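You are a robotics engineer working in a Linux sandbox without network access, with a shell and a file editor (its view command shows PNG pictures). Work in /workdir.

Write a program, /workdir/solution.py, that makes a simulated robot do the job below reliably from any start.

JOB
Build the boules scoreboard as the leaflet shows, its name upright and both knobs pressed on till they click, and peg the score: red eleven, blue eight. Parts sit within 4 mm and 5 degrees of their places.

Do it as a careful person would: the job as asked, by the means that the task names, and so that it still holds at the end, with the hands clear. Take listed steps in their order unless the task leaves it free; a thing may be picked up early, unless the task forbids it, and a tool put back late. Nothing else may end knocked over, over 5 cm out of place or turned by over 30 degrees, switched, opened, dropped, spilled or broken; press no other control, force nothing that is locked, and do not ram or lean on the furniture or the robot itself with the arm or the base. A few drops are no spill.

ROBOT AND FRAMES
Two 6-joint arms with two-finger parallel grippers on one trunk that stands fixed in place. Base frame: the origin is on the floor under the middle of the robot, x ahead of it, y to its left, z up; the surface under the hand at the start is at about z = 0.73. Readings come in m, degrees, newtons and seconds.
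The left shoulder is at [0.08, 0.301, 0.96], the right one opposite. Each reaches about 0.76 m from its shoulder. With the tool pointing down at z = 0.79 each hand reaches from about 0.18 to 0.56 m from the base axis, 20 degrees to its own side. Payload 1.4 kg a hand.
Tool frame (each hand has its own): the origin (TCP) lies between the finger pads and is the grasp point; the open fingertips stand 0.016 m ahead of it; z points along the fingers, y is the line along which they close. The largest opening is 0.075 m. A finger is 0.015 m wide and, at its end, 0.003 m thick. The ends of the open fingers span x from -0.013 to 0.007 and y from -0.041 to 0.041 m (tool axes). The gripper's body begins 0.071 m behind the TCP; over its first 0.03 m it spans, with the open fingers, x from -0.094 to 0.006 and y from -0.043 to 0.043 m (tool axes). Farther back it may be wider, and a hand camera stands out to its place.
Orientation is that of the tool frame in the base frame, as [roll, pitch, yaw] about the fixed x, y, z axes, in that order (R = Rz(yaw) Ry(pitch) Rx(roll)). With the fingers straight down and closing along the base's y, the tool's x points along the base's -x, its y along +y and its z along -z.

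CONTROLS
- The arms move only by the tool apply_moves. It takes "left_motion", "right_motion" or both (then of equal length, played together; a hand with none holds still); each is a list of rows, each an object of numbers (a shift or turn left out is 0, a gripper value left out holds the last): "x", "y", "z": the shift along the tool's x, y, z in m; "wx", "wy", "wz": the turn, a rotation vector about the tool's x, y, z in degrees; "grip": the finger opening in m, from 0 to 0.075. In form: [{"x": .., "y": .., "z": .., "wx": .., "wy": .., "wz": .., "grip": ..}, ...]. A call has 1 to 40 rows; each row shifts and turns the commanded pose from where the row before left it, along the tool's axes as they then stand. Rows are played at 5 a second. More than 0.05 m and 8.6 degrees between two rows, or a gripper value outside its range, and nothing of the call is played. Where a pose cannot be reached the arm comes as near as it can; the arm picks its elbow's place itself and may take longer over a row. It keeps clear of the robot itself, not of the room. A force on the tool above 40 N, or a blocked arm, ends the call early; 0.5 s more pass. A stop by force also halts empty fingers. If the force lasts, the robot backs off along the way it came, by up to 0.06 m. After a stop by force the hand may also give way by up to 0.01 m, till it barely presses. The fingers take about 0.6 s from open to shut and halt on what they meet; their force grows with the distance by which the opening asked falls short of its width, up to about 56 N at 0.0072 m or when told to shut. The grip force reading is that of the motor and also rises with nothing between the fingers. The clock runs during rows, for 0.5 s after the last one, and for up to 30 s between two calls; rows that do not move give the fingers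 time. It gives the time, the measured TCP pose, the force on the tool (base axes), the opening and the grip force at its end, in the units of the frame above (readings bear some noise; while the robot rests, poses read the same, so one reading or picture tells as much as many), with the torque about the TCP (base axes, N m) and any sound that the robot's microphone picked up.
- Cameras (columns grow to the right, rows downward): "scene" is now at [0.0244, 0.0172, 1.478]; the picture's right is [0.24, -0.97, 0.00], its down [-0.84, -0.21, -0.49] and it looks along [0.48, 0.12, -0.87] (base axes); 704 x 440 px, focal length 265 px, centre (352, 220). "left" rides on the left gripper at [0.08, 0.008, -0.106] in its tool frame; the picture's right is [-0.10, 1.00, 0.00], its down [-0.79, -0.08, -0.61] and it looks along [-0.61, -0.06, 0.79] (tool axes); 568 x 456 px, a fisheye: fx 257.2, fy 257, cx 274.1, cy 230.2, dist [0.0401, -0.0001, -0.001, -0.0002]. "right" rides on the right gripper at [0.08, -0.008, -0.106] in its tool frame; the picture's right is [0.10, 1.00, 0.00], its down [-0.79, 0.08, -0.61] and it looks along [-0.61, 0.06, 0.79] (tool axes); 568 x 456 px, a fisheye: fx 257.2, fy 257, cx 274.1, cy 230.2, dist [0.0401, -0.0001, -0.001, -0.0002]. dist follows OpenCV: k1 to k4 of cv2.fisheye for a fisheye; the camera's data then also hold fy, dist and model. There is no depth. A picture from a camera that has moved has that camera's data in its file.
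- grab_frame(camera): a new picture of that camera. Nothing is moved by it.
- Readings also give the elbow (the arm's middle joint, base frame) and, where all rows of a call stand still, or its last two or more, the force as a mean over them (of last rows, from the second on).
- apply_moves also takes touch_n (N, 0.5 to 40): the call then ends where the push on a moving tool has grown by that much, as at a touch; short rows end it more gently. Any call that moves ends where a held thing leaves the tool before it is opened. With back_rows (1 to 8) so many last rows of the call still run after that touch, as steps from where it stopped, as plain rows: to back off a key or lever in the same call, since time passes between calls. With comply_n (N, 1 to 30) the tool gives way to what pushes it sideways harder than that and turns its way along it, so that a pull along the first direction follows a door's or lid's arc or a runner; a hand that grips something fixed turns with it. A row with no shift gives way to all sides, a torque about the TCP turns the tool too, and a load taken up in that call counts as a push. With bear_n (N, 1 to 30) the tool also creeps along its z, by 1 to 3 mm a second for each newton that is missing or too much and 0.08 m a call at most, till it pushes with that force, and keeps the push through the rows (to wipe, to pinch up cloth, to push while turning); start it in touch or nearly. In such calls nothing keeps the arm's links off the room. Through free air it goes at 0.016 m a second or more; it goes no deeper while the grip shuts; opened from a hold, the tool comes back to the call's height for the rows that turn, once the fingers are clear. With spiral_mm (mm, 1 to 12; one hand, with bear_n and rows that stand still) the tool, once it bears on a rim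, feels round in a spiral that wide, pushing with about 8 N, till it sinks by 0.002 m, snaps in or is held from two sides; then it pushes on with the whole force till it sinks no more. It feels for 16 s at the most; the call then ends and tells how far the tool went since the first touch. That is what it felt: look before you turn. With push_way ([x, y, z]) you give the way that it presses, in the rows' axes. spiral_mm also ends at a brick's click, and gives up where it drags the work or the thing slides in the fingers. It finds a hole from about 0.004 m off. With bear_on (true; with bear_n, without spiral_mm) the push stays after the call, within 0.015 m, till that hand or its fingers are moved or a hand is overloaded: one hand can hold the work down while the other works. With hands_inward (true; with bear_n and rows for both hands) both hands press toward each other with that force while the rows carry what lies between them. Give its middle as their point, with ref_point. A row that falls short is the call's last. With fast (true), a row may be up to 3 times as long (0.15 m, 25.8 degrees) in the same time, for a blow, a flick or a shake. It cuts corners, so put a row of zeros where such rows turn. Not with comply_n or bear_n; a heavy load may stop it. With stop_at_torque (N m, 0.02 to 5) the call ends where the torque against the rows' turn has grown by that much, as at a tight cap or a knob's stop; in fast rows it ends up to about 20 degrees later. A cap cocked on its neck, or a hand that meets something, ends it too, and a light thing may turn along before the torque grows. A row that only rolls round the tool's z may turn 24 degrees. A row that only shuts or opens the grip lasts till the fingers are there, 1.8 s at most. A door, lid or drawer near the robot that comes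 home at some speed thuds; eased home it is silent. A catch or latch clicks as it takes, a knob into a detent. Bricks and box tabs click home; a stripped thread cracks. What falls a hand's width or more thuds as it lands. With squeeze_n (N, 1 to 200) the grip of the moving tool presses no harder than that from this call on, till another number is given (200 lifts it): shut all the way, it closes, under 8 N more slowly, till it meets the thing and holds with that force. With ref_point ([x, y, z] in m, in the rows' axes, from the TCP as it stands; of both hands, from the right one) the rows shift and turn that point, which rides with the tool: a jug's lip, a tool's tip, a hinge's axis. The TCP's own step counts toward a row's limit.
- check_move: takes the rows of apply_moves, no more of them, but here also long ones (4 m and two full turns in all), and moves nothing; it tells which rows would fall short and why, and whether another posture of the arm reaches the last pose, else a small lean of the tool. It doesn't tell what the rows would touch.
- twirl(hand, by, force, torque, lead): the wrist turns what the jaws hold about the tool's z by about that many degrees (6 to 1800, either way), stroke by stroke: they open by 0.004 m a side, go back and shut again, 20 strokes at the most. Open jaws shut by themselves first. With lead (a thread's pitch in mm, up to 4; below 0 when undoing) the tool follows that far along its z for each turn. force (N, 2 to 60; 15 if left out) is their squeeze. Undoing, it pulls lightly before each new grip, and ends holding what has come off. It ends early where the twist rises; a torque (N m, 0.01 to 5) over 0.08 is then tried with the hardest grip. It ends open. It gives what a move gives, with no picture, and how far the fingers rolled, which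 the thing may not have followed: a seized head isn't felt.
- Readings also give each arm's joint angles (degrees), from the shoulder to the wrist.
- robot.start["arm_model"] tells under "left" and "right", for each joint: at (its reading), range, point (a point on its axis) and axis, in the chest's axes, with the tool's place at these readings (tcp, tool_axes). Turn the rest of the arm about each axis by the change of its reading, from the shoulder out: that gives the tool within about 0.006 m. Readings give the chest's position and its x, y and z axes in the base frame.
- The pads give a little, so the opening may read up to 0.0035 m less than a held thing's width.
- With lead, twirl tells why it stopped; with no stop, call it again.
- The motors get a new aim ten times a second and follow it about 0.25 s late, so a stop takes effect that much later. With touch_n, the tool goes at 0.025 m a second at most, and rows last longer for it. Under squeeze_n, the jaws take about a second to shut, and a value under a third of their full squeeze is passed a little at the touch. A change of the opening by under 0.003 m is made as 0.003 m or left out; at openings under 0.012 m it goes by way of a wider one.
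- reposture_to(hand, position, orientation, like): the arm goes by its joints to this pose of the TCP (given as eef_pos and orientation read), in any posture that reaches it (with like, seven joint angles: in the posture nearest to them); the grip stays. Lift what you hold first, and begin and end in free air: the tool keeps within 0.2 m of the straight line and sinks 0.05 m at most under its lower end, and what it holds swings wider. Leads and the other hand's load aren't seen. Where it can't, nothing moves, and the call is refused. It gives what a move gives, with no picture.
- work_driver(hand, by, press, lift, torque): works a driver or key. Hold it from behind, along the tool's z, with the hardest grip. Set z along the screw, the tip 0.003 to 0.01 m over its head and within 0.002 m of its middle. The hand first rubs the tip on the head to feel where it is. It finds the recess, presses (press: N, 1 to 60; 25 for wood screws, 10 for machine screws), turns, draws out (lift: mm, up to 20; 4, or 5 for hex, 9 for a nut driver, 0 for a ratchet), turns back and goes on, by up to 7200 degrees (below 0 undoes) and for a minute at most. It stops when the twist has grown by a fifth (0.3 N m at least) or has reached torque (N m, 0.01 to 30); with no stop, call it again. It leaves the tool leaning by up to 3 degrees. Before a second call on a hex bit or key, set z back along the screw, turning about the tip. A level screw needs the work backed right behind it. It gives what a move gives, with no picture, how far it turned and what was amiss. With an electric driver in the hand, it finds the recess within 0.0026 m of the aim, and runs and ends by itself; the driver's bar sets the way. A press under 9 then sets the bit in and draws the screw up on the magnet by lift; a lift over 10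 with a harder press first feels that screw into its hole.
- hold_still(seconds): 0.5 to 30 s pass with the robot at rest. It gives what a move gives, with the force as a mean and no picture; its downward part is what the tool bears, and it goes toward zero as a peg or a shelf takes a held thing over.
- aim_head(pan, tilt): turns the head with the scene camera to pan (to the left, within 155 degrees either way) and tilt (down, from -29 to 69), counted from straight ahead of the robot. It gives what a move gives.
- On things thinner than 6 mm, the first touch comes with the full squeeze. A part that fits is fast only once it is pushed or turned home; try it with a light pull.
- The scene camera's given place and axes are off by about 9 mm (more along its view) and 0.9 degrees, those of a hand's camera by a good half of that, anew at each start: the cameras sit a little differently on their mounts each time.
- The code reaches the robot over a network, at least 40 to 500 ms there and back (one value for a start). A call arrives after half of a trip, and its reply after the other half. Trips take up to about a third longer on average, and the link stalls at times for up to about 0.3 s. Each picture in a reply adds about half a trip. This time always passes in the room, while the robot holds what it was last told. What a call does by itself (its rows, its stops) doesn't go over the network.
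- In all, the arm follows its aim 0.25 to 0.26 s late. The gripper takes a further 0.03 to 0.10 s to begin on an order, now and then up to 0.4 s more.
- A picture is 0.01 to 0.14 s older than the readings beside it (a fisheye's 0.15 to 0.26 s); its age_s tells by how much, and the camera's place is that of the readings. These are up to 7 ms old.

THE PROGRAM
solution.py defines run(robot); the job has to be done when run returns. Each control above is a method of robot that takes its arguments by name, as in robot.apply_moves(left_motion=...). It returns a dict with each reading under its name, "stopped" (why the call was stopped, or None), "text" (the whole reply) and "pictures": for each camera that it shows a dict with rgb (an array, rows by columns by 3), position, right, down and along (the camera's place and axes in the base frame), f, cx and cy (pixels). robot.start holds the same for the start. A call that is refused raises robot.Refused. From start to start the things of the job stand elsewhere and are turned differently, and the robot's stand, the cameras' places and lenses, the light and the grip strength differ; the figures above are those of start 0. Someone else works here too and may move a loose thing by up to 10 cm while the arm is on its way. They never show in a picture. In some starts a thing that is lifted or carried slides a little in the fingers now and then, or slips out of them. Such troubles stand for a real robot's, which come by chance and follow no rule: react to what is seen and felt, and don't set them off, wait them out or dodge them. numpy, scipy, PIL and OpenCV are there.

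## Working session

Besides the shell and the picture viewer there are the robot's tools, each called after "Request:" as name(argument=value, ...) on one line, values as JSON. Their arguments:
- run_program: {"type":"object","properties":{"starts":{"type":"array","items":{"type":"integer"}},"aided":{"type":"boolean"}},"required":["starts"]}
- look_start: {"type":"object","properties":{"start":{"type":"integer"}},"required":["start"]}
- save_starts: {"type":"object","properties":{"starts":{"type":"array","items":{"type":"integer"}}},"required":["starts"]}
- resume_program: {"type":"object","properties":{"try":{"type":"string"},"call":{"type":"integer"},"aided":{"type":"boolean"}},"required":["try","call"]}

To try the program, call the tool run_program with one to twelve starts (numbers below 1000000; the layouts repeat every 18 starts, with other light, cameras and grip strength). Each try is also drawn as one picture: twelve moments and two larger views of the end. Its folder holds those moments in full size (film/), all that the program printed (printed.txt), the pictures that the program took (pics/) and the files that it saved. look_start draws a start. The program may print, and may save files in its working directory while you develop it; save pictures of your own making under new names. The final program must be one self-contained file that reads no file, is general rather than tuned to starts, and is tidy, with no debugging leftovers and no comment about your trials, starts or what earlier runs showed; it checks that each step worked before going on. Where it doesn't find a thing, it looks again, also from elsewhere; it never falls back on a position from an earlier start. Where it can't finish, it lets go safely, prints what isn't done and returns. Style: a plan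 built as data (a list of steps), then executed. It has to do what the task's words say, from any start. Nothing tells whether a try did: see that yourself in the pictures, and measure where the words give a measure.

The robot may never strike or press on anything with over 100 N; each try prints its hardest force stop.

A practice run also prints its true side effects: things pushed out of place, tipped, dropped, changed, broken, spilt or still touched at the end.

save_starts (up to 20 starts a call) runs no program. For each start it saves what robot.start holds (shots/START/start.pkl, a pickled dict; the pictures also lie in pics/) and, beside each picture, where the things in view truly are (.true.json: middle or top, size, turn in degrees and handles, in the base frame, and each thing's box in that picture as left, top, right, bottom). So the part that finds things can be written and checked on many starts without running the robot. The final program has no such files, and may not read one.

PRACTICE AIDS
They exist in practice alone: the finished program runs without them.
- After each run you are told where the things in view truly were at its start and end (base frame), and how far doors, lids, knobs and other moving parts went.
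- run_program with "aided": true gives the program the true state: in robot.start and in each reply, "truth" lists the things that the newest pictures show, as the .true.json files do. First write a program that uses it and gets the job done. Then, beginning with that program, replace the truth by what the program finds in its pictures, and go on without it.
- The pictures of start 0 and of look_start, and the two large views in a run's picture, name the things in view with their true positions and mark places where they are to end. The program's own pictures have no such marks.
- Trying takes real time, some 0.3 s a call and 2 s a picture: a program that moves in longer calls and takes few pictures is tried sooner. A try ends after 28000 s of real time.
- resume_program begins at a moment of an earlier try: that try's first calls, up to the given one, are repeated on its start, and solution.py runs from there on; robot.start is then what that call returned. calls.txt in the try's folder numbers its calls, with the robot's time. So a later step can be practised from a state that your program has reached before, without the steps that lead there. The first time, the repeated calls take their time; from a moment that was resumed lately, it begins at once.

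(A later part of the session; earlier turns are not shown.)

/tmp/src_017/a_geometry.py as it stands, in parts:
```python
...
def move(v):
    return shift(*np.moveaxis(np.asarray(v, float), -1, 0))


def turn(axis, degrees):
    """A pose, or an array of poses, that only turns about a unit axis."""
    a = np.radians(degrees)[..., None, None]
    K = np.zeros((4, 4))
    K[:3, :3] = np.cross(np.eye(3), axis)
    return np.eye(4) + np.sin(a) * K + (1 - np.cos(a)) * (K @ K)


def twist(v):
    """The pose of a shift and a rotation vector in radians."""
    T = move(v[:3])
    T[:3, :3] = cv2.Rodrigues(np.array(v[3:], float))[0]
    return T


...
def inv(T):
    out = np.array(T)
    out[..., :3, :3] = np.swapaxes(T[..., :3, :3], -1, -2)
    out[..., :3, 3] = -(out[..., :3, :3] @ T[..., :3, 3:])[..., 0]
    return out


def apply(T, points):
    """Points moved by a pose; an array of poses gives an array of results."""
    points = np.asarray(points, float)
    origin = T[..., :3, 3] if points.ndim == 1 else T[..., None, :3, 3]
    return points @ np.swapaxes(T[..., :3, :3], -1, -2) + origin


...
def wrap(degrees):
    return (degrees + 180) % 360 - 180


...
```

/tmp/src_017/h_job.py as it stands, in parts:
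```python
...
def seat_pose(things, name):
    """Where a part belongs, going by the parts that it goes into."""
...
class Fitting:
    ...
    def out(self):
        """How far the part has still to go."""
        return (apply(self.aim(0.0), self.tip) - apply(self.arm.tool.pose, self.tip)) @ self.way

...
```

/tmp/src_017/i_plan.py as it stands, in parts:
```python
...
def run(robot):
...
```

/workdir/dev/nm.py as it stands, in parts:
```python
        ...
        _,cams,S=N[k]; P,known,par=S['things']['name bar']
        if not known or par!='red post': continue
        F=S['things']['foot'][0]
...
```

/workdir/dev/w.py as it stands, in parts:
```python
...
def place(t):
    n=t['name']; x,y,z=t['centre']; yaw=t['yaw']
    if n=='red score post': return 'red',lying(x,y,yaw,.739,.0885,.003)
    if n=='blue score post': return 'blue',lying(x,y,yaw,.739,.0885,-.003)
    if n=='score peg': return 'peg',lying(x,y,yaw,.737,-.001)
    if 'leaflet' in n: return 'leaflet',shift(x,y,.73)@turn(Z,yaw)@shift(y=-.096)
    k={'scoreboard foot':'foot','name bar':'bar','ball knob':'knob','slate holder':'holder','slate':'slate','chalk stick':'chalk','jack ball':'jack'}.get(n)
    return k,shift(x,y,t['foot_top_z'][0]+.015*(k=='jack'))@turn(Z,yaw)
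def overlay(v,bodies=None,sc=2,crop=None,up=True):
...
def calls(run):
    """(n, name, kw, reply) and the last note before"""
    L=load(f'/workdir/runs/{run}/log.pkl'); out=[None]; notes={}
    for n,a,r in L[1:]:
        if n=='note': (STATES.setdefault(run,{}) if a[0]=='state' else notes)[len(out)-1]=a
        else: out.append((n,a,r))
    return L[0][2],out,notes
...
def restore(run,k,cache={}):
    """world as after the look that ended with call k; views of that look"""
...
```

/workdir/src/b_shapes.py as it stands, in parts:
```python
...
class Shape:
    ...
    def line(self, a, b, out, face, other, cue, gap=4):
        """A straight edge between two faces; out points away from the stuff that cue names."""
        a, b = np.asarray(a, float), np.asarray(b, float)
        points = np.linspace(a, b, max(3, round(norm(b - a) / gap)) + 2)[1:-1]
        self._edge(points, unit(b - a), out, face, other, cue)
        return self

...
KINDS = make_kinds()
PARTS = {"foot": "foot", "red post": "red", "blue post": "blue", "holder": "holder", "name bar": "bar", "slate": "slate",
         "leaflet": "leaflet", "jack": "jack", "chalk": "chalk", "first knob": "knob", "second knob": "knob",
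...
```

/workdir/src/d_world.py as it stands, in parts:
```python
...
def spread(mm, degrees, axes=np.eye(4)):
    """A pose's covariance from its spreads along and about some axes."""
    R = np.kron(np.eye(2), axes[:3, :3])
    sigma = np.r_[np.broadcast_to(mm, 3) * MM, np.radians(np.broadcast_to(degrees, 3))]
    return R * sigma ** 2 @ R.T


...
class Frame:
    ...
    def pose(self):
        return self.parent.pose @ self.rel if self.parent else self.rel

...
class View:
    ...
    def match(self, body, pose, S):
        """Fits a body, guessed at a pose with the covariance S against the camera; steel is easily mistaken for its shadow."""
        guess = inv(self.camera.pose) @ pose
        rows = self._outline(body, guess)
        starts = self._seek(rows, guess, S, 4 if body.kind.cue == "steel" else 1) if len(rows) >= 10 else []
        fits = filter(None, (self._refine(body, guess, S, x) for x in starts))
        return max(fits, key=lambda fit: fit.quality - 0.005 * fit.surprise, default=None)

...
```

View /workdir/pics/a.png

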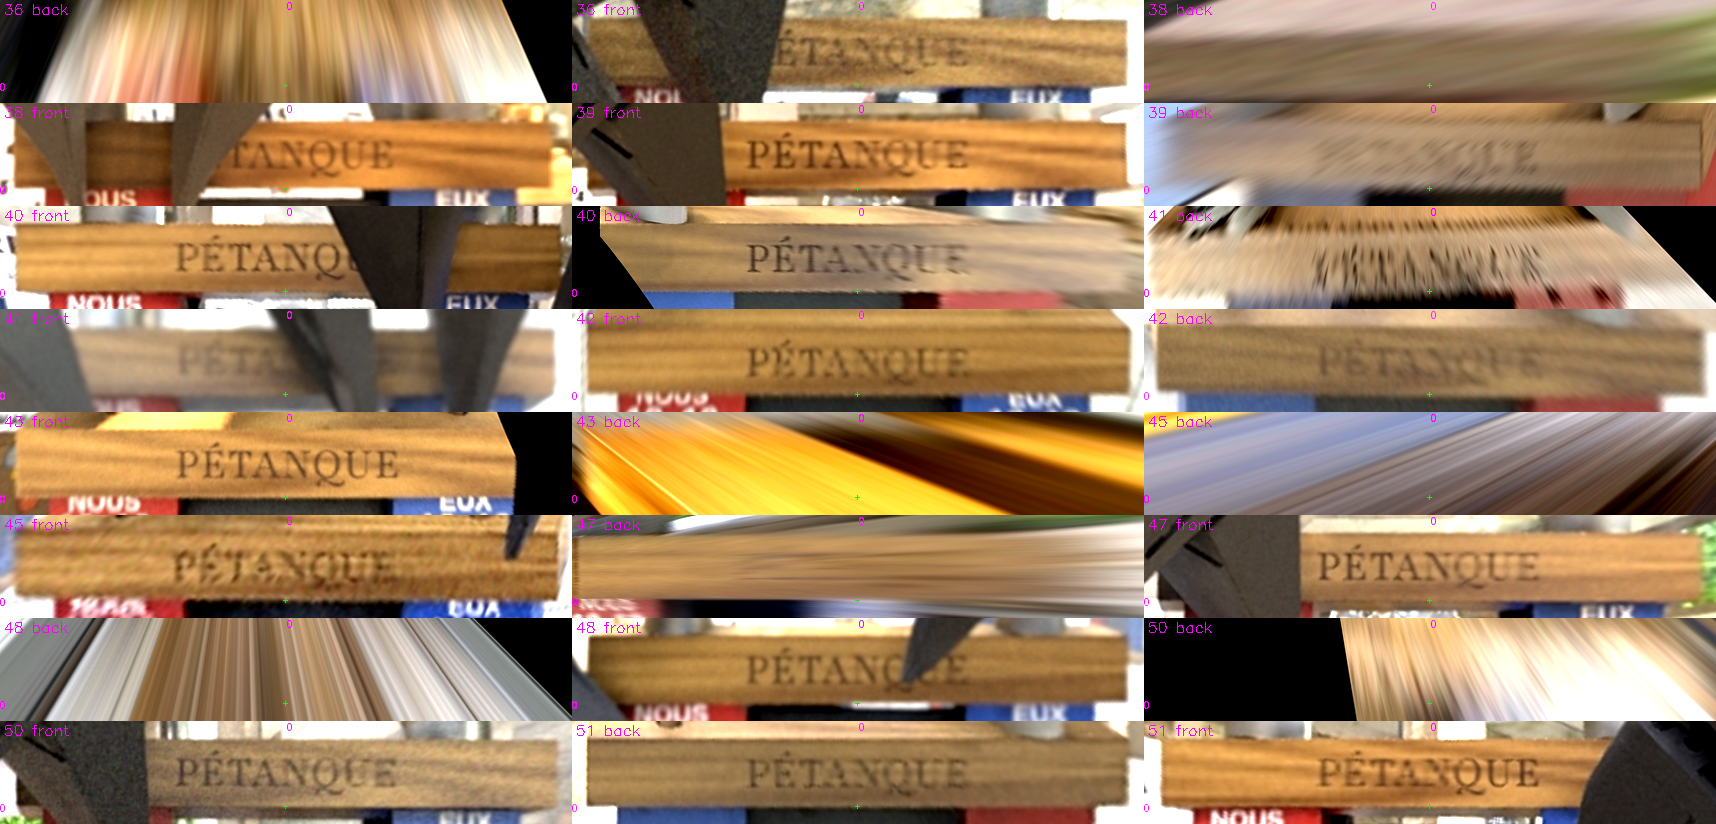

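```bash
cd /workdir; f() { L=1 dev/tr 017_start$1 $2 $3 | grep -v "! bring\|! place\|! play\|^[0-9]* place\|^[0-9]* bring\|push" | sed -E "/ look /s/ (foot|rpos|bpos|hold|nbar|slat|leaf|jack|fkno|skno$4) [0-9!/]+//g" | cut -c1-130; }; grep -n "isn't home\|missed the" runs/017_start{36,40,43,48}/trace.txt | grep "! insert\|! take" | cut -c1-120
```

```text
runs/017_start36/trace.txt:249: 278  746 1279     ! take Trouble('missed the first knob')
runs/017_start36/trace.txt:308: 345  928 1491     ! insert Trouble("the first knob isn't home")
runs/017_start36/trace.txt:516: 598 1689 2303     ! insert Trouble("the chalk isn't home")
runs/017_start36/trace.txt:705: 845 2384 3178     ! insert Trouble("the second peg isn't home")
runs/017_start40/trace.txt:629: 761 2048 2683     ! insert Trouble("the first peg isn't home")
runs/017_start43/trace.txt:109: 113  313  652     ! take Trouble('missed the foot')
runs/017_start48/trace.txt:422: 514 1366 2018     ! insert Trouble("the second peg isn't home")
```

```bash
cd /workdir; cat > dev/f <<'E'
#!/bin/bash
# f start from to keep
r=$(basename $(ls -d /workdir/runs/*_start$1 | tail -1))
L=1 /workdir/dev/tr $r $2 $3 | grep -v "! bring\|! place\|! play\|^[0-9]* place\|^[0-9]* bring\|push" | python -c "
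import sys,re
keep='$4'.split(',')
for l in sys.stdin:
    if ' look ' in l: l=re.sub(r' ([a-z]{4}) [0-9!/]+',lambda m:m.group(0) if m.group(1) in keep else '',l)
    print(re.sub(' trim .*','',l.rstrip())[:${W:-130}])"
E
chmod +x dev/f; dev/f 36 555 625 chal; echo; dev/f 43 98 114 foot
```

```text
555 look right chal 54
556 se1 [-4 0.5 -1.4] deg 0.47
558 look right chal 58
559 se1 [-0.7 0.5 -0] deg 0.48
560 gl [1.2 1.5 1.2] deg 0.1
561 gl [2.2 -0.3 1.5] deg 0.4
562 gl [-0.7 -1 -1.7] deg 0.5
563 gl [-0.4 0.7 -0.9] deg 0.3
564 fingers 0.0 -> 11.0 force 34
565 gl [-0.3 -0.2 -2.9] deg 0.3
567 look right chal 43
567 insert chalk short 0 strength 13
568 observe left
573 look left,right chal 90/50 chalk off [-2.65 -0.32 38.85] rot [2.55 0.9 0.46]
575 se2 [-2.5 0.7 -0.2] deg 0.52
578 look left,right chal 82/57 chalk off [-1.94 -2.12 27.84] rot [-0.75 -0.21 0.43]
580 se2 [0.7 -0.6 -0.1] deg 0.26
581 gl [-0.7 0.2 0.9] deg 0.2 tip [-0.7 -0.5 16.9] rot [-0.1 0.1 0.1]
581 enter chalk short 0 strength 14
582 stir 1.0N r2 tip [-0.5 -1.2 11.4] rot [-0.5 0.1 0]
583 gl [-0.5 0.8 1] deg 0.4 tip [-1 -0.2 -0.8] rot [-0.4 0.1 0.1]
584 stir 1.7N r0 tip [-0.8 -0.7 -1.4] rot [-0.2 -0.1 0.1]
585 relax tip [-0.4 -0.7 -0.7] rot [-0.4 -0.2 -0]
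585 release right
586 fingers 27.0 -> 26.9 force 0
587 gl [1.4 1.2 -2.4] deg 0.1
587 verify chalk
590 look left,right chal 60/76 chalk off [0.58 -0.6 3.33] rot [0.13 0.04 0]
590 observe left   thing=chalk
594 look left,right chal 52/77 chalk off [0.64 -0.65 3.33] rot [0.09 -0.04 -0]
594 observe right   thing=chalk
598 look left,right chal 49/75 chalk off [0.7 -0.68 3.43] rot [0.08 -0.04 -0]
598 ! insert Trouble("the chalk isn't home")
598 take chalk left grip [0 -3 47] z[0 0.77 -0.64]
601 fingers 28.0 -> 28.3 force 0
604 look left chal 69 chalk off [0.7 -0.69 3.48] rot [0.07 -0.04 -0]
605 se1 [0.6 -0.9 0.8] deg 0.26
607 look left chal 72 chalk off [0.73 -0.72 3.5] rot [0.03 -0.08 -0]
610 se3 [2 0.1 2.1] deg 0.34
611 gl [0.8 0.1 1.1] deg 0.1
612 gl [0.5 -0.5 0.4] deg 0.2
613 fingers 0.0 -> 11.0 force 34
615 look left chal 54 chalk off [0.53 -0.59 9.16] rot [-0.48 -0.04 0.33]
615 insert chalk short 0 strength 14
615 enter chalk short 0 strength 14
616 gl [1.3 -0.4 11.2] deg 1.7 tip [2 1.4 8.3] rot [1 -1.3 0]
617 stir 1.5N r1 tip [0.1 0.1 9] rot [0.1 0 -0.1]
618 stir 2.0N r1 tip [0.6 -0.7 8.8] rot [-0.2 0 -0]
619 stir 2.5N r1 tip [-0.5 0.4 8.4] rot [0 0.3 0.3]
622 look left,right chal 54 chalk off [0.6 0.16 9.04] rot [0.07 0.35 0.13]
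622 withdraw chalk short 0 strength 14
623 gl [0.6 -0.6 0.6] deg 0.4 tip [0.9 0.4 21.7] rot [0.4 -0.1 -0]
624 gl [-0.1 -1 0.6] deg 0.2 tip [0.8 -0.7 34.3] rot [0.1 -0.2 -0]
624 observe right

98 look left foot 77
98 take foot left grip [-69 -18 25] z[0 0 -1]
99 fingers 74.8 -> 74.7 force 0
102 look left foot 63
103 se1 [-1.7 -0.3 -2.7] deg 0.48
105 look left foot 59
108 se3 [0.8 0.4 0.2] deg 0.09
109 gl [3.5 0.3 14.6] deg 0.8
110 relax
111 fingers 0.0 -> 0.0 force 38
112 fingers 74.8 -> 74.4 force 0
112 lose foot
113 gl [-0.5 0.3 -1.1] deg 0.1
113 ! take Trouble('missed the foot')
113 find
113 observe left
114 observe right
```

```bash
cd /workdir; dev/f 48 480 553 speg; echo; dev/f 40 725 790 fpeg
```

```text
480 look left,right speg 67/99 second peg off [0.68 -35.02 3.22] rot [1.66
483 se3 [1.3 -2.1 3.4] deg 0.35
486 look left,right speg 66/96 second peg off [2.45 -25.52 3.96] rot [0.2
488 se2 [0.5 1.4 -0.4] deg 0.37
489 gl [0.1 -3.4 -0.3] deg 0.1 tip [2 0.2 -16.7] rot [0 0 0.1]
489 enter second peg short 0 strength 21
490 stir 0.7N r2 tip [1.8 -0.5 -15.6] rot [0.2 0.1 -0.3]
491 stir 0.7N r2 tip [-0.3 -1.3 -13.9] rot [0.2 -0.1 0.1]
492 stir 0.7N r2 tip [-1.3 -1.8 -12.5] rot [0.5 -0.3 -0.4]
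495 look left,right speg 82/83 second peg off [0.95 -12.48 1.24] rot [1.22 -0
496 gl [-1.1 -0.6 -0.1] deg 0.4 tip [-0.6 0 -6.6] rot [0.2 0.1 0.3]
497 gl [-3 -4.4 0.3] deg 1.2 tip [0 0.1 -2.4] rot [-0.9 0.2 0.7]
498 gl [-2.1 -3.7 0.6] deg 1.4 tip [0.3 0 -1.4] rot [-1.1 0.1 0.9]
499 stir 1.2N r0 tip [0.4 -1.3 0.8] rot [0.3 -0.1 0]
500 stir 1.2N r0 tip [0.3 -0.4 1.8] rot [0.6 0.1 -0.1]
501 relax tip [0.2 -0.7 1.5] rot [0.6 0.1 -0.1]
501 release right
502 fingers 28.9 -> 28.6 force 0
503 gl [-1 0.7 -2.9] deg 0.2
503 verify second peg
506 look left,right speg 68/72 second peg off [0.49 -3.11 0.18] rot [1.76
506 observe left   thing=second peg
510 look left,right speg 75/76 second peg off [0.55 -2.91 0.29] rot [2.6 0.34
510 observe right   thing=second peg
514 look left,right speg 75/72 second peg off [0.52 -2.75 0.31] rot [3.07 0.4
514 ! insert Trouble("the second peg isn't home")
514 take second peg left grip [0 11 -18] z[0 -0.97 0.26]
517 fingers 30.0 -> 28.8 force 0
520 look left speg 62 second peg off [0.25 -3.62 -0.02] rot [5.64 0.7 -1.43]
521 se1 [-0.5 1.9 -2.3] deg 0.43
523 look left speg 59 second peg off [0.48 -3.59 -0.13] rot [7.23 0.89 -1.56]
524 se1 [0.4 1 -0.4] deg 0.04
525 gl [-1.1 -2.2 -0.7] deg 0.2
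526 gl [-0.1 0 -1.8] deg 0.1
527 gl [-0.9 0.4 -1.4] deg 0.2
528 gl [-0.5 0.9 -1.2] deg 0.2
529 fingers 0.0 -> 12.9 force 33
531 look left second peg off [0.82 -3.84 -0.06] rot [7.26 0.9 -1.67]
531 insert second peg short 0 strength 25
531 enter second peg short 0 strength 25
532 gl [-1.1 -2.9 0.2] deg 0.6 tip [0.9 -0.3 -0] rot [0.2 0.6 0.2]
533 stir 1.2N r0 tip [0.8 -0.6 0.3] rot [0.3 0.3 0.1]
534 relax tip [0.8 -0.1 -0.1] rot [0.3 0.5 0.2]
534 release left
535 fingers 28.9 -> 28.8 force 0
536 gl [0.5 0.4 -3] deg 0.2
536 verify second peg
539 look left,right second peg off [0 0 0] rot [0 0 0]
539 spot second peg False
539 observe left   thing=second peg
543 look left,right speg 73 second peg off [0.22 -2.13 -0.06] rot [0.42 0.05 -0.94]
543 inspect
545 observe left
546 observe right
551 look left,right,scene speg 63/69
551 stand_down

725 fingers 0.0 -> 12.9 force 35
726 gl [0.2 0.4 -1.3] deg 0.2
728 look left fpeg 48
728 insert first peg short 0 strength 13
731 observe right
736 look left,right fpeg 66 first peg off [2.59 -35.08 -1.65] rot [-1.07 0.07 0.92]
738 se2 [-2.1 0.3 -1.4] deg 0.13
741 look left,right fpeg 71 first peg off [2.35 -26.74 -1.25] rot [-0.16 -0.07 0.04]
742 se1 [0.7 -0.9 0.7] deg 0.12
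743 gl [0.4 0.1 -0.7] deg 0.3 tip [-0.3 0.8 -13.9] rot [-0.1 0 -0.3]
743 enter first peg short 0 strength 13
744 stir 0.7N r2 tip [0.8 -1 -12.3] rot [0.7 0.1 -0.2]
745 gl [-1 1.5 -1.1] deg 0.2 tip [0.1 1.1 -6.8] rot [0 0.1 -0.2]
746 gl [-1 2.1 -0.1] deg 0.2 tip [-0.2 0.2 0.7] rot [-0.2 0 -0.1]
747 stir 1.2N r0 tip [1.3 0.1 1.6] rot [0.1 0.4 -0.3]
748 relax tip [1 0.1 1.3] rot [0.2 0.4 -0.2]
748 release left
749 fingers 28.9 -> 28.9 force 0
750 gl [0.1 -0.4 1.2] deg 0.1
750 verify first peg
753 look left,right fpeg 79 first peg off [0.31 -5.11 -2.63] rot [4.75 0.03 0.65]
753 observe left   thing=first peg
757 look left,right fpeg 88 first peg off [0.66 -6.86 -1.87] rot [5.42 0.05 0.2]
757 observe right   thing=first peg
761 look left,right fpeg 87/74 first peg off [0.39 -7.08 -1.62] rot [6.53 -0.13 0.2]
761 ! insert Trouble("the first peg isn't home")
761 take first peg left grip [0 7 -18] z[0 -0.64 0.77]
764 fingers 30.0 -> 28.9 force 0
767 look left fpeg 79 first peg off [0.42 -7.06 -1.55] rot [6.98 -0.11 0.15]
768 se1 [-3.2 -0.9 -2.1] deg 0.43
770 look left fpeg 69 first peg off [0.61 -7.01 -1.52] rot [7.32 0.07 0.08]
772 se2 [-0.2 -0.5 -0.3] deg 0.22
773 gl [-0.5 1 -1.6] deg 0.6
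774 gl [2.2 0.5 1.1] deg 0.5
775 gl [0.9 -0.3 2] deg 0.5
776 gl [0.5 -0.7 0.4] deg 0.3
777 fingers 0.0 -> 12.9 force 36
779 look left fpeg 90 first peg off [0.58 -6.65 -1.12] rot [4.65 -0.32 1.65]
779 insert first peg short 0 strength 11
779 enter first peg short 0 strength 11
780 gl [-1.1 1.8 -0.2] deg 0.4 tip [-0.1 0.2 0.9] rot [0.1 -0.3 -0.3]
781 stir 1.2N r0 tip [1.3 0.1 2] rot [0.4 0.3 0]
782 stir 1.2N r0 tip [0.7 -0.1 2.6] rot [0 0 -0.2]
783 relax tip [0.7 0 2.7] rot [0.1 0.1 -0.2]
783 release left
784 fingers 28.9 -> 28.9 force 0
785 gl [1.1 -1.5 3.1] deg 0.9
785 verify first peg
788 look left,right fpeg 86 first peg off [0.44 -2.91 -0.52] rot [0.17 0 0.3]
788 observe left   thing=first peg
```

```bash
cd /workdir/dev; cat > pg.py <<'E'
from w import *
np.set_printoptions(precision=1,suppress=True,linewidth=200)
def things(r):
    th=r.get('truth') or []; return th['things'] if isinstance(th,dict) else th
def one(run):
    st,C,N=calls(run); out=[]
    for name,post in (('first peg','red post'),('second peg','blue post')):
        ks=[k for k in sorted(N) if N[k][0]=='look' and N[k][2]['things'][name][2]==post]
        last=None; line=[]
        for k in ks:
            cams=N[k][1]; T=sum([things(c[2]) for c in C[k-len(cams)+1:k+1]],[])
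            P=[t for t in T if t['name']==post.replace(' ',' score ')]; G=[t for t in T if t['name']=='score peg' and abs(t['centre'][2]-(0.876 if post[0]=='r' else 0.855))<0.006]
            if not P or not G: continue
            d=apply(inv(move(P[0]['centre'])@turn(Z,P[0]['yaw'])),np.array(G[0]['centre']))*1e3; tr=(round(-d[1]-9.75,1),round(wrap(G[0]['yaw']-P[0]['yaw'])),G[0]['foot_top_z'])
            w,V=restore(run,k); b=w.things[name]; H=seat_pose(w.things,name); pose=b.pose; S=spread((1,1,2),(6,6,0.1)); n=0
            for v in V:
                if v.picture.bend is None: continue
                f=v.match(b,pose,S+spread(.3,.1))
                if f and f.quality>0.5 and f.length>40: pose=pose@twist(f.shift); S=np.linalg.solve(np.eye(6)+S@f.H,S); n+=1
            F=w.things['foot'].pose[:3,:3]; ax=F.T@pose[:3,2]; sg=np.degrees(np.sqrt(np.diag(S)[3:5]))
            if tr[:2]!=last: line.append('\n   truth out %.1f yaw %d z%s: '%tr); last=tr[:2]
            if n: line.append('[%d out %.1f yaw %.0f droop %.0f]'%(k,-(F.T@(b.pose-H)[:3,3])[1]*1e3,np.degrees(np.arctan2(-ax[0],ax[1])),np.degrees(np.arcsin(ax[2]))))
        out.append(run[9:]+' '+name+''.join(line))
    return '\n'.join(out)
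from multiprocessing import Pool
print('\n'.join(Pool(2).map(one,sys.argv[1:],1)))
E
python pg.py 017_start{36,38,39,40,41,43,47,48,50,51} | cut -c1-260
```

```text
36 first peg
   truth out 0.8 yaw -3 z[0.866, 0.887]: [757 out 0.9 yaw -0 droop 8][807 out 0.8 yaw -2 droop 5][811 out 0.9 yaw -3 droop 3][821 out 0.9 yaw -3 droop 5]
   truth out 0.1 yaw -3 z[0.866, 0.887]: [831 out 0.9 yaw -2 droop 2]
   truth out 0.8 yaw -3 z[0.866, 0.887]: [837 out 0.9 yaw -1 droop 2][845 out 0.9 yaw -3 droop 4][851 out 0.9 yaw 1 droop 2][854 out 0.9 yaw -3 droop 6]
   truth out 0.1 yaw -4 z[0.866, 0.887]: [860 out 0.9 yaw -5 droop 4][867 out 0.9 yaw -3 droop 5][870 out 0.9 yaw -2 droop 4]
   truth out 0.8 yaw -3 z[0.866, 0.887]: [875 out 0.9 yaw -4 droop 2][883 out 0.9 yaw -2 droop 6][896 out 0.9 yaw 1 droop -3]
36 second peg
   truth out 3.0 yaw 4 z[0.847, 0.864]: [837 out 5.2 yaw 11 droop 5][841 out 5.6 yaw 9 droop 4][845 out 5.5 yaw 10 droop 5][851 out 5.6 yaw 7 droop 3][854 out 5.7 yaw 5 droop 5]
   truth out 3.0 yaw 5 z[0.847, 0.864]: [867 out 6.8 yaw 2 droop 1][870 out 6.3 yaw 6 droop 6]
   truth out 0.2 yaw 3 z[0.846, 0.865]: [883 out 2.7 yaw -0 droop -1][887 out 1.4 yaw 1 droop 5][896 out 0.1 yaw 1 droop 9]
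38 first peg
   truth out 1.6 yaw 0 z[0.868, 0.885]: [499 out 0.9 yaw -4 droop 2][550 out 0.8 yaw -2 droop 4][554 out 0.9 yaw -4 droop 1][567 out 1.0 yaw -2 droop 3][578 out 1.1 yaw 3 droop 3][581 out 1.1 yaw -1 droop 3]
38 second peg
   truth out 1.0 yaw 10 z[0.845, 0.866]: [567 out -1.2 yaw 8 droop 6][578 out 1.3 yaw 4 droop 6][581 out 1.4 yaw 2 droop 6]
39 first peg
   truth out 1.4 yaw -4 z[0.866, 0.887]: [565 out 0.7 yaw 1 droop 0][588 out 0.3 yaw -5 droop 3][593 out 0.5 yaw -10 droop 2][605 out 0.6 yaw -4 droop 2]
39 second peg
   truth out 1.0 yaw 3 z[0.845, 0.866]: [605 out 0.9 yaw -3 droop 5][615 out 0.3 yaw -2 droop -2]
40 first peg
   truth out 6.5 yaw 5 z[0.864, 0.887]: [753 out 5.1 yaw -1 droop 12][757 out 6.9 yaw -2 droop 11][761 out 7.1 yaw -0 droop 10][767 out 7.1 yaw 0 droop 9][770 out 7.0 yaw 2 droop 7]
   truth out 0.7 yaw 3 z[0.866, 0.887]: [788 out 2.9 yaw 1 droop 1][792 out 0.9 yaw 5 droop -2][812 out 2.3 yaw -2 droop 4][817 out 2.3 yaw -3 droop 4][831 out 2.2 yaw -3 droop 5][840 out 1.9 yaw -7 droop 5]
40 second peg
   truth out 0.9 yaw 0 z[0.846, 0.865]: [831 out 1.1 yaw -3 droop 7][840 out 0.8 yaw 1 droop 5]
41 first peg
   truth out 1.0 yaw 0 z[0.867, 0.886]: [455 out 1.1 yaw 1 droop 10][477 out 1.0 yaw -12 droop 16][506 out 0.9 yaw -4 droop -1]
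41 second peg
   truth out 0.5 yaw -1 z[0.846, 0.865]: [495 out 1.3 yaw 2 droop 2][506 out 0.3 yaw -4 droop -1]
43 first peg
   truth out 0.2 yaw -4 z[0.866, 0.887]: [575 out 1.0 yaw 1 droop 4][600 out -0.3 yaw -1 droop 4][605 out -0.3 yaw -1 droop 2][618 out -0.3 yaw -2 droop 3][627 out -0.2 yaw -2 droop -0][630 out -0.2 yaw -2 droop 4][633 out -0.1 yaw -2 droop 4]
43 second peg
   truth out 1.5 yaw 3 z[0.845, 0.866]: [618 out 0.9 yaw -9 droop 3][627 out 0.9 yaw -1 droop 6][630 out 1.1 yaw -1 droop 5][633 out 1.3 yaw -0 droop -1]
47 first peg
   truth out 1.0 yaw -3 z[0.866, 0.887]: [609 out 0.9 yaw 1 droop 4][634 out 0.9 yaw 5 droop 7][638 out 0.9 yaw -1 droop 4]
   truth out 0.1 yaw -3 z[0.866, 0.887]: [653 out 0.9 yaw -1 droop 3][662 out 1.0 yaw -0 droop 4][665 out 1.0 yaw -1 droop 1]
47 second peg
   truth out 0.4 yaw 5 z[0.845, 0.866]: [653 out 1.7 yaw 1 droop 4][662 out 0.9 yaw 4 droop 5][665 out 1.1 yaw 3 droop 6]
48 first peg
   truth out -0.0 yaw -5 z[0.866, 0.887]: [431 out 1.4 yaw 2 droop 6][460 out 0.1 yaw -5 droop 1][474 out 0.3 yaw -3 droop -0][480 out 0.7 yaw -4 droop 2][486 out 0.7 yaw -3 droop 2]
   truth out 1.4 yaw -5 z[0.866, 0.887]: [495 out 1.4 yaw 5 droop 10][506 out 1.2 yaw -5 droop 2][510 out 1.2 yaw -0 droop 5][514 out 1.2 yaw -0 droop 5][520 out 1.2 yaw -7 droop 18][523 out 1.2 yaw -7 droop 18]
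   truth out -0.0 yaw -5 z[0.866, 0.887]: [551 out 1.2 yaw -2 droop 7]
48 second peg
   truth out 1.1 yaw 7 z[0.845, 0.866]: [506 out 3.1 yaw 6 droop 7][510 out 2.9 yaw 3 droop 7][514 out 2.8 yaw 3 droop 8][520 out 3.6 yaw 6 droop 15][523 out 3.6 yaw 6 droop 19]
   truth out 1.1 yaw 4 z[0.845, 0.866]: [543 out 2.1 yaw 3 droop 7][551 out 1.2 yaw 4 droop -2]
50 first peg
   truth out 1.1 yaw -3 z[0.866, 0.887]: [651 out 1.6 yaw 2 droop 5][672 out 1.5 yaw 1 droop 1][676 out 1.5 yaw 2 droop 2]
   truth out 2.1 yaw -4 z[0.866, 0.887]: [690 out 1.5 yaw -4 droop 10][701 out 1.6 yaw 1 droop 5]
50 second peg
   truth out 0.4 yaw -1 z[0.846, 0.865]: [690 out 1.1 yaw 3 droop 1][701 out -0.0 yaw 2 droop 4]
51 first peg
   truth out 0.9 yaw 3 z[0.866, 0.887]: [501 out 2.7 yaw -1 droop 1][505 out 1.6 yaw -1 droop 7][565 out 0.1 yaw -2 droop 5][570 out 0.3 yaw -3 droop 5]
   truth out 1.7 yaw 2 z[0.866, 0.887]: [584 out 0.6 yaw -3 droop 3][595 out 0.6 yaw 2 droop 5]
51 second peg
   truth out 1.3 yaw 5 z[0.845, 0.866]: [584 out -0.2 yaw 3 droop 2][595 out 0.7 yaw -0 droop 7]
```

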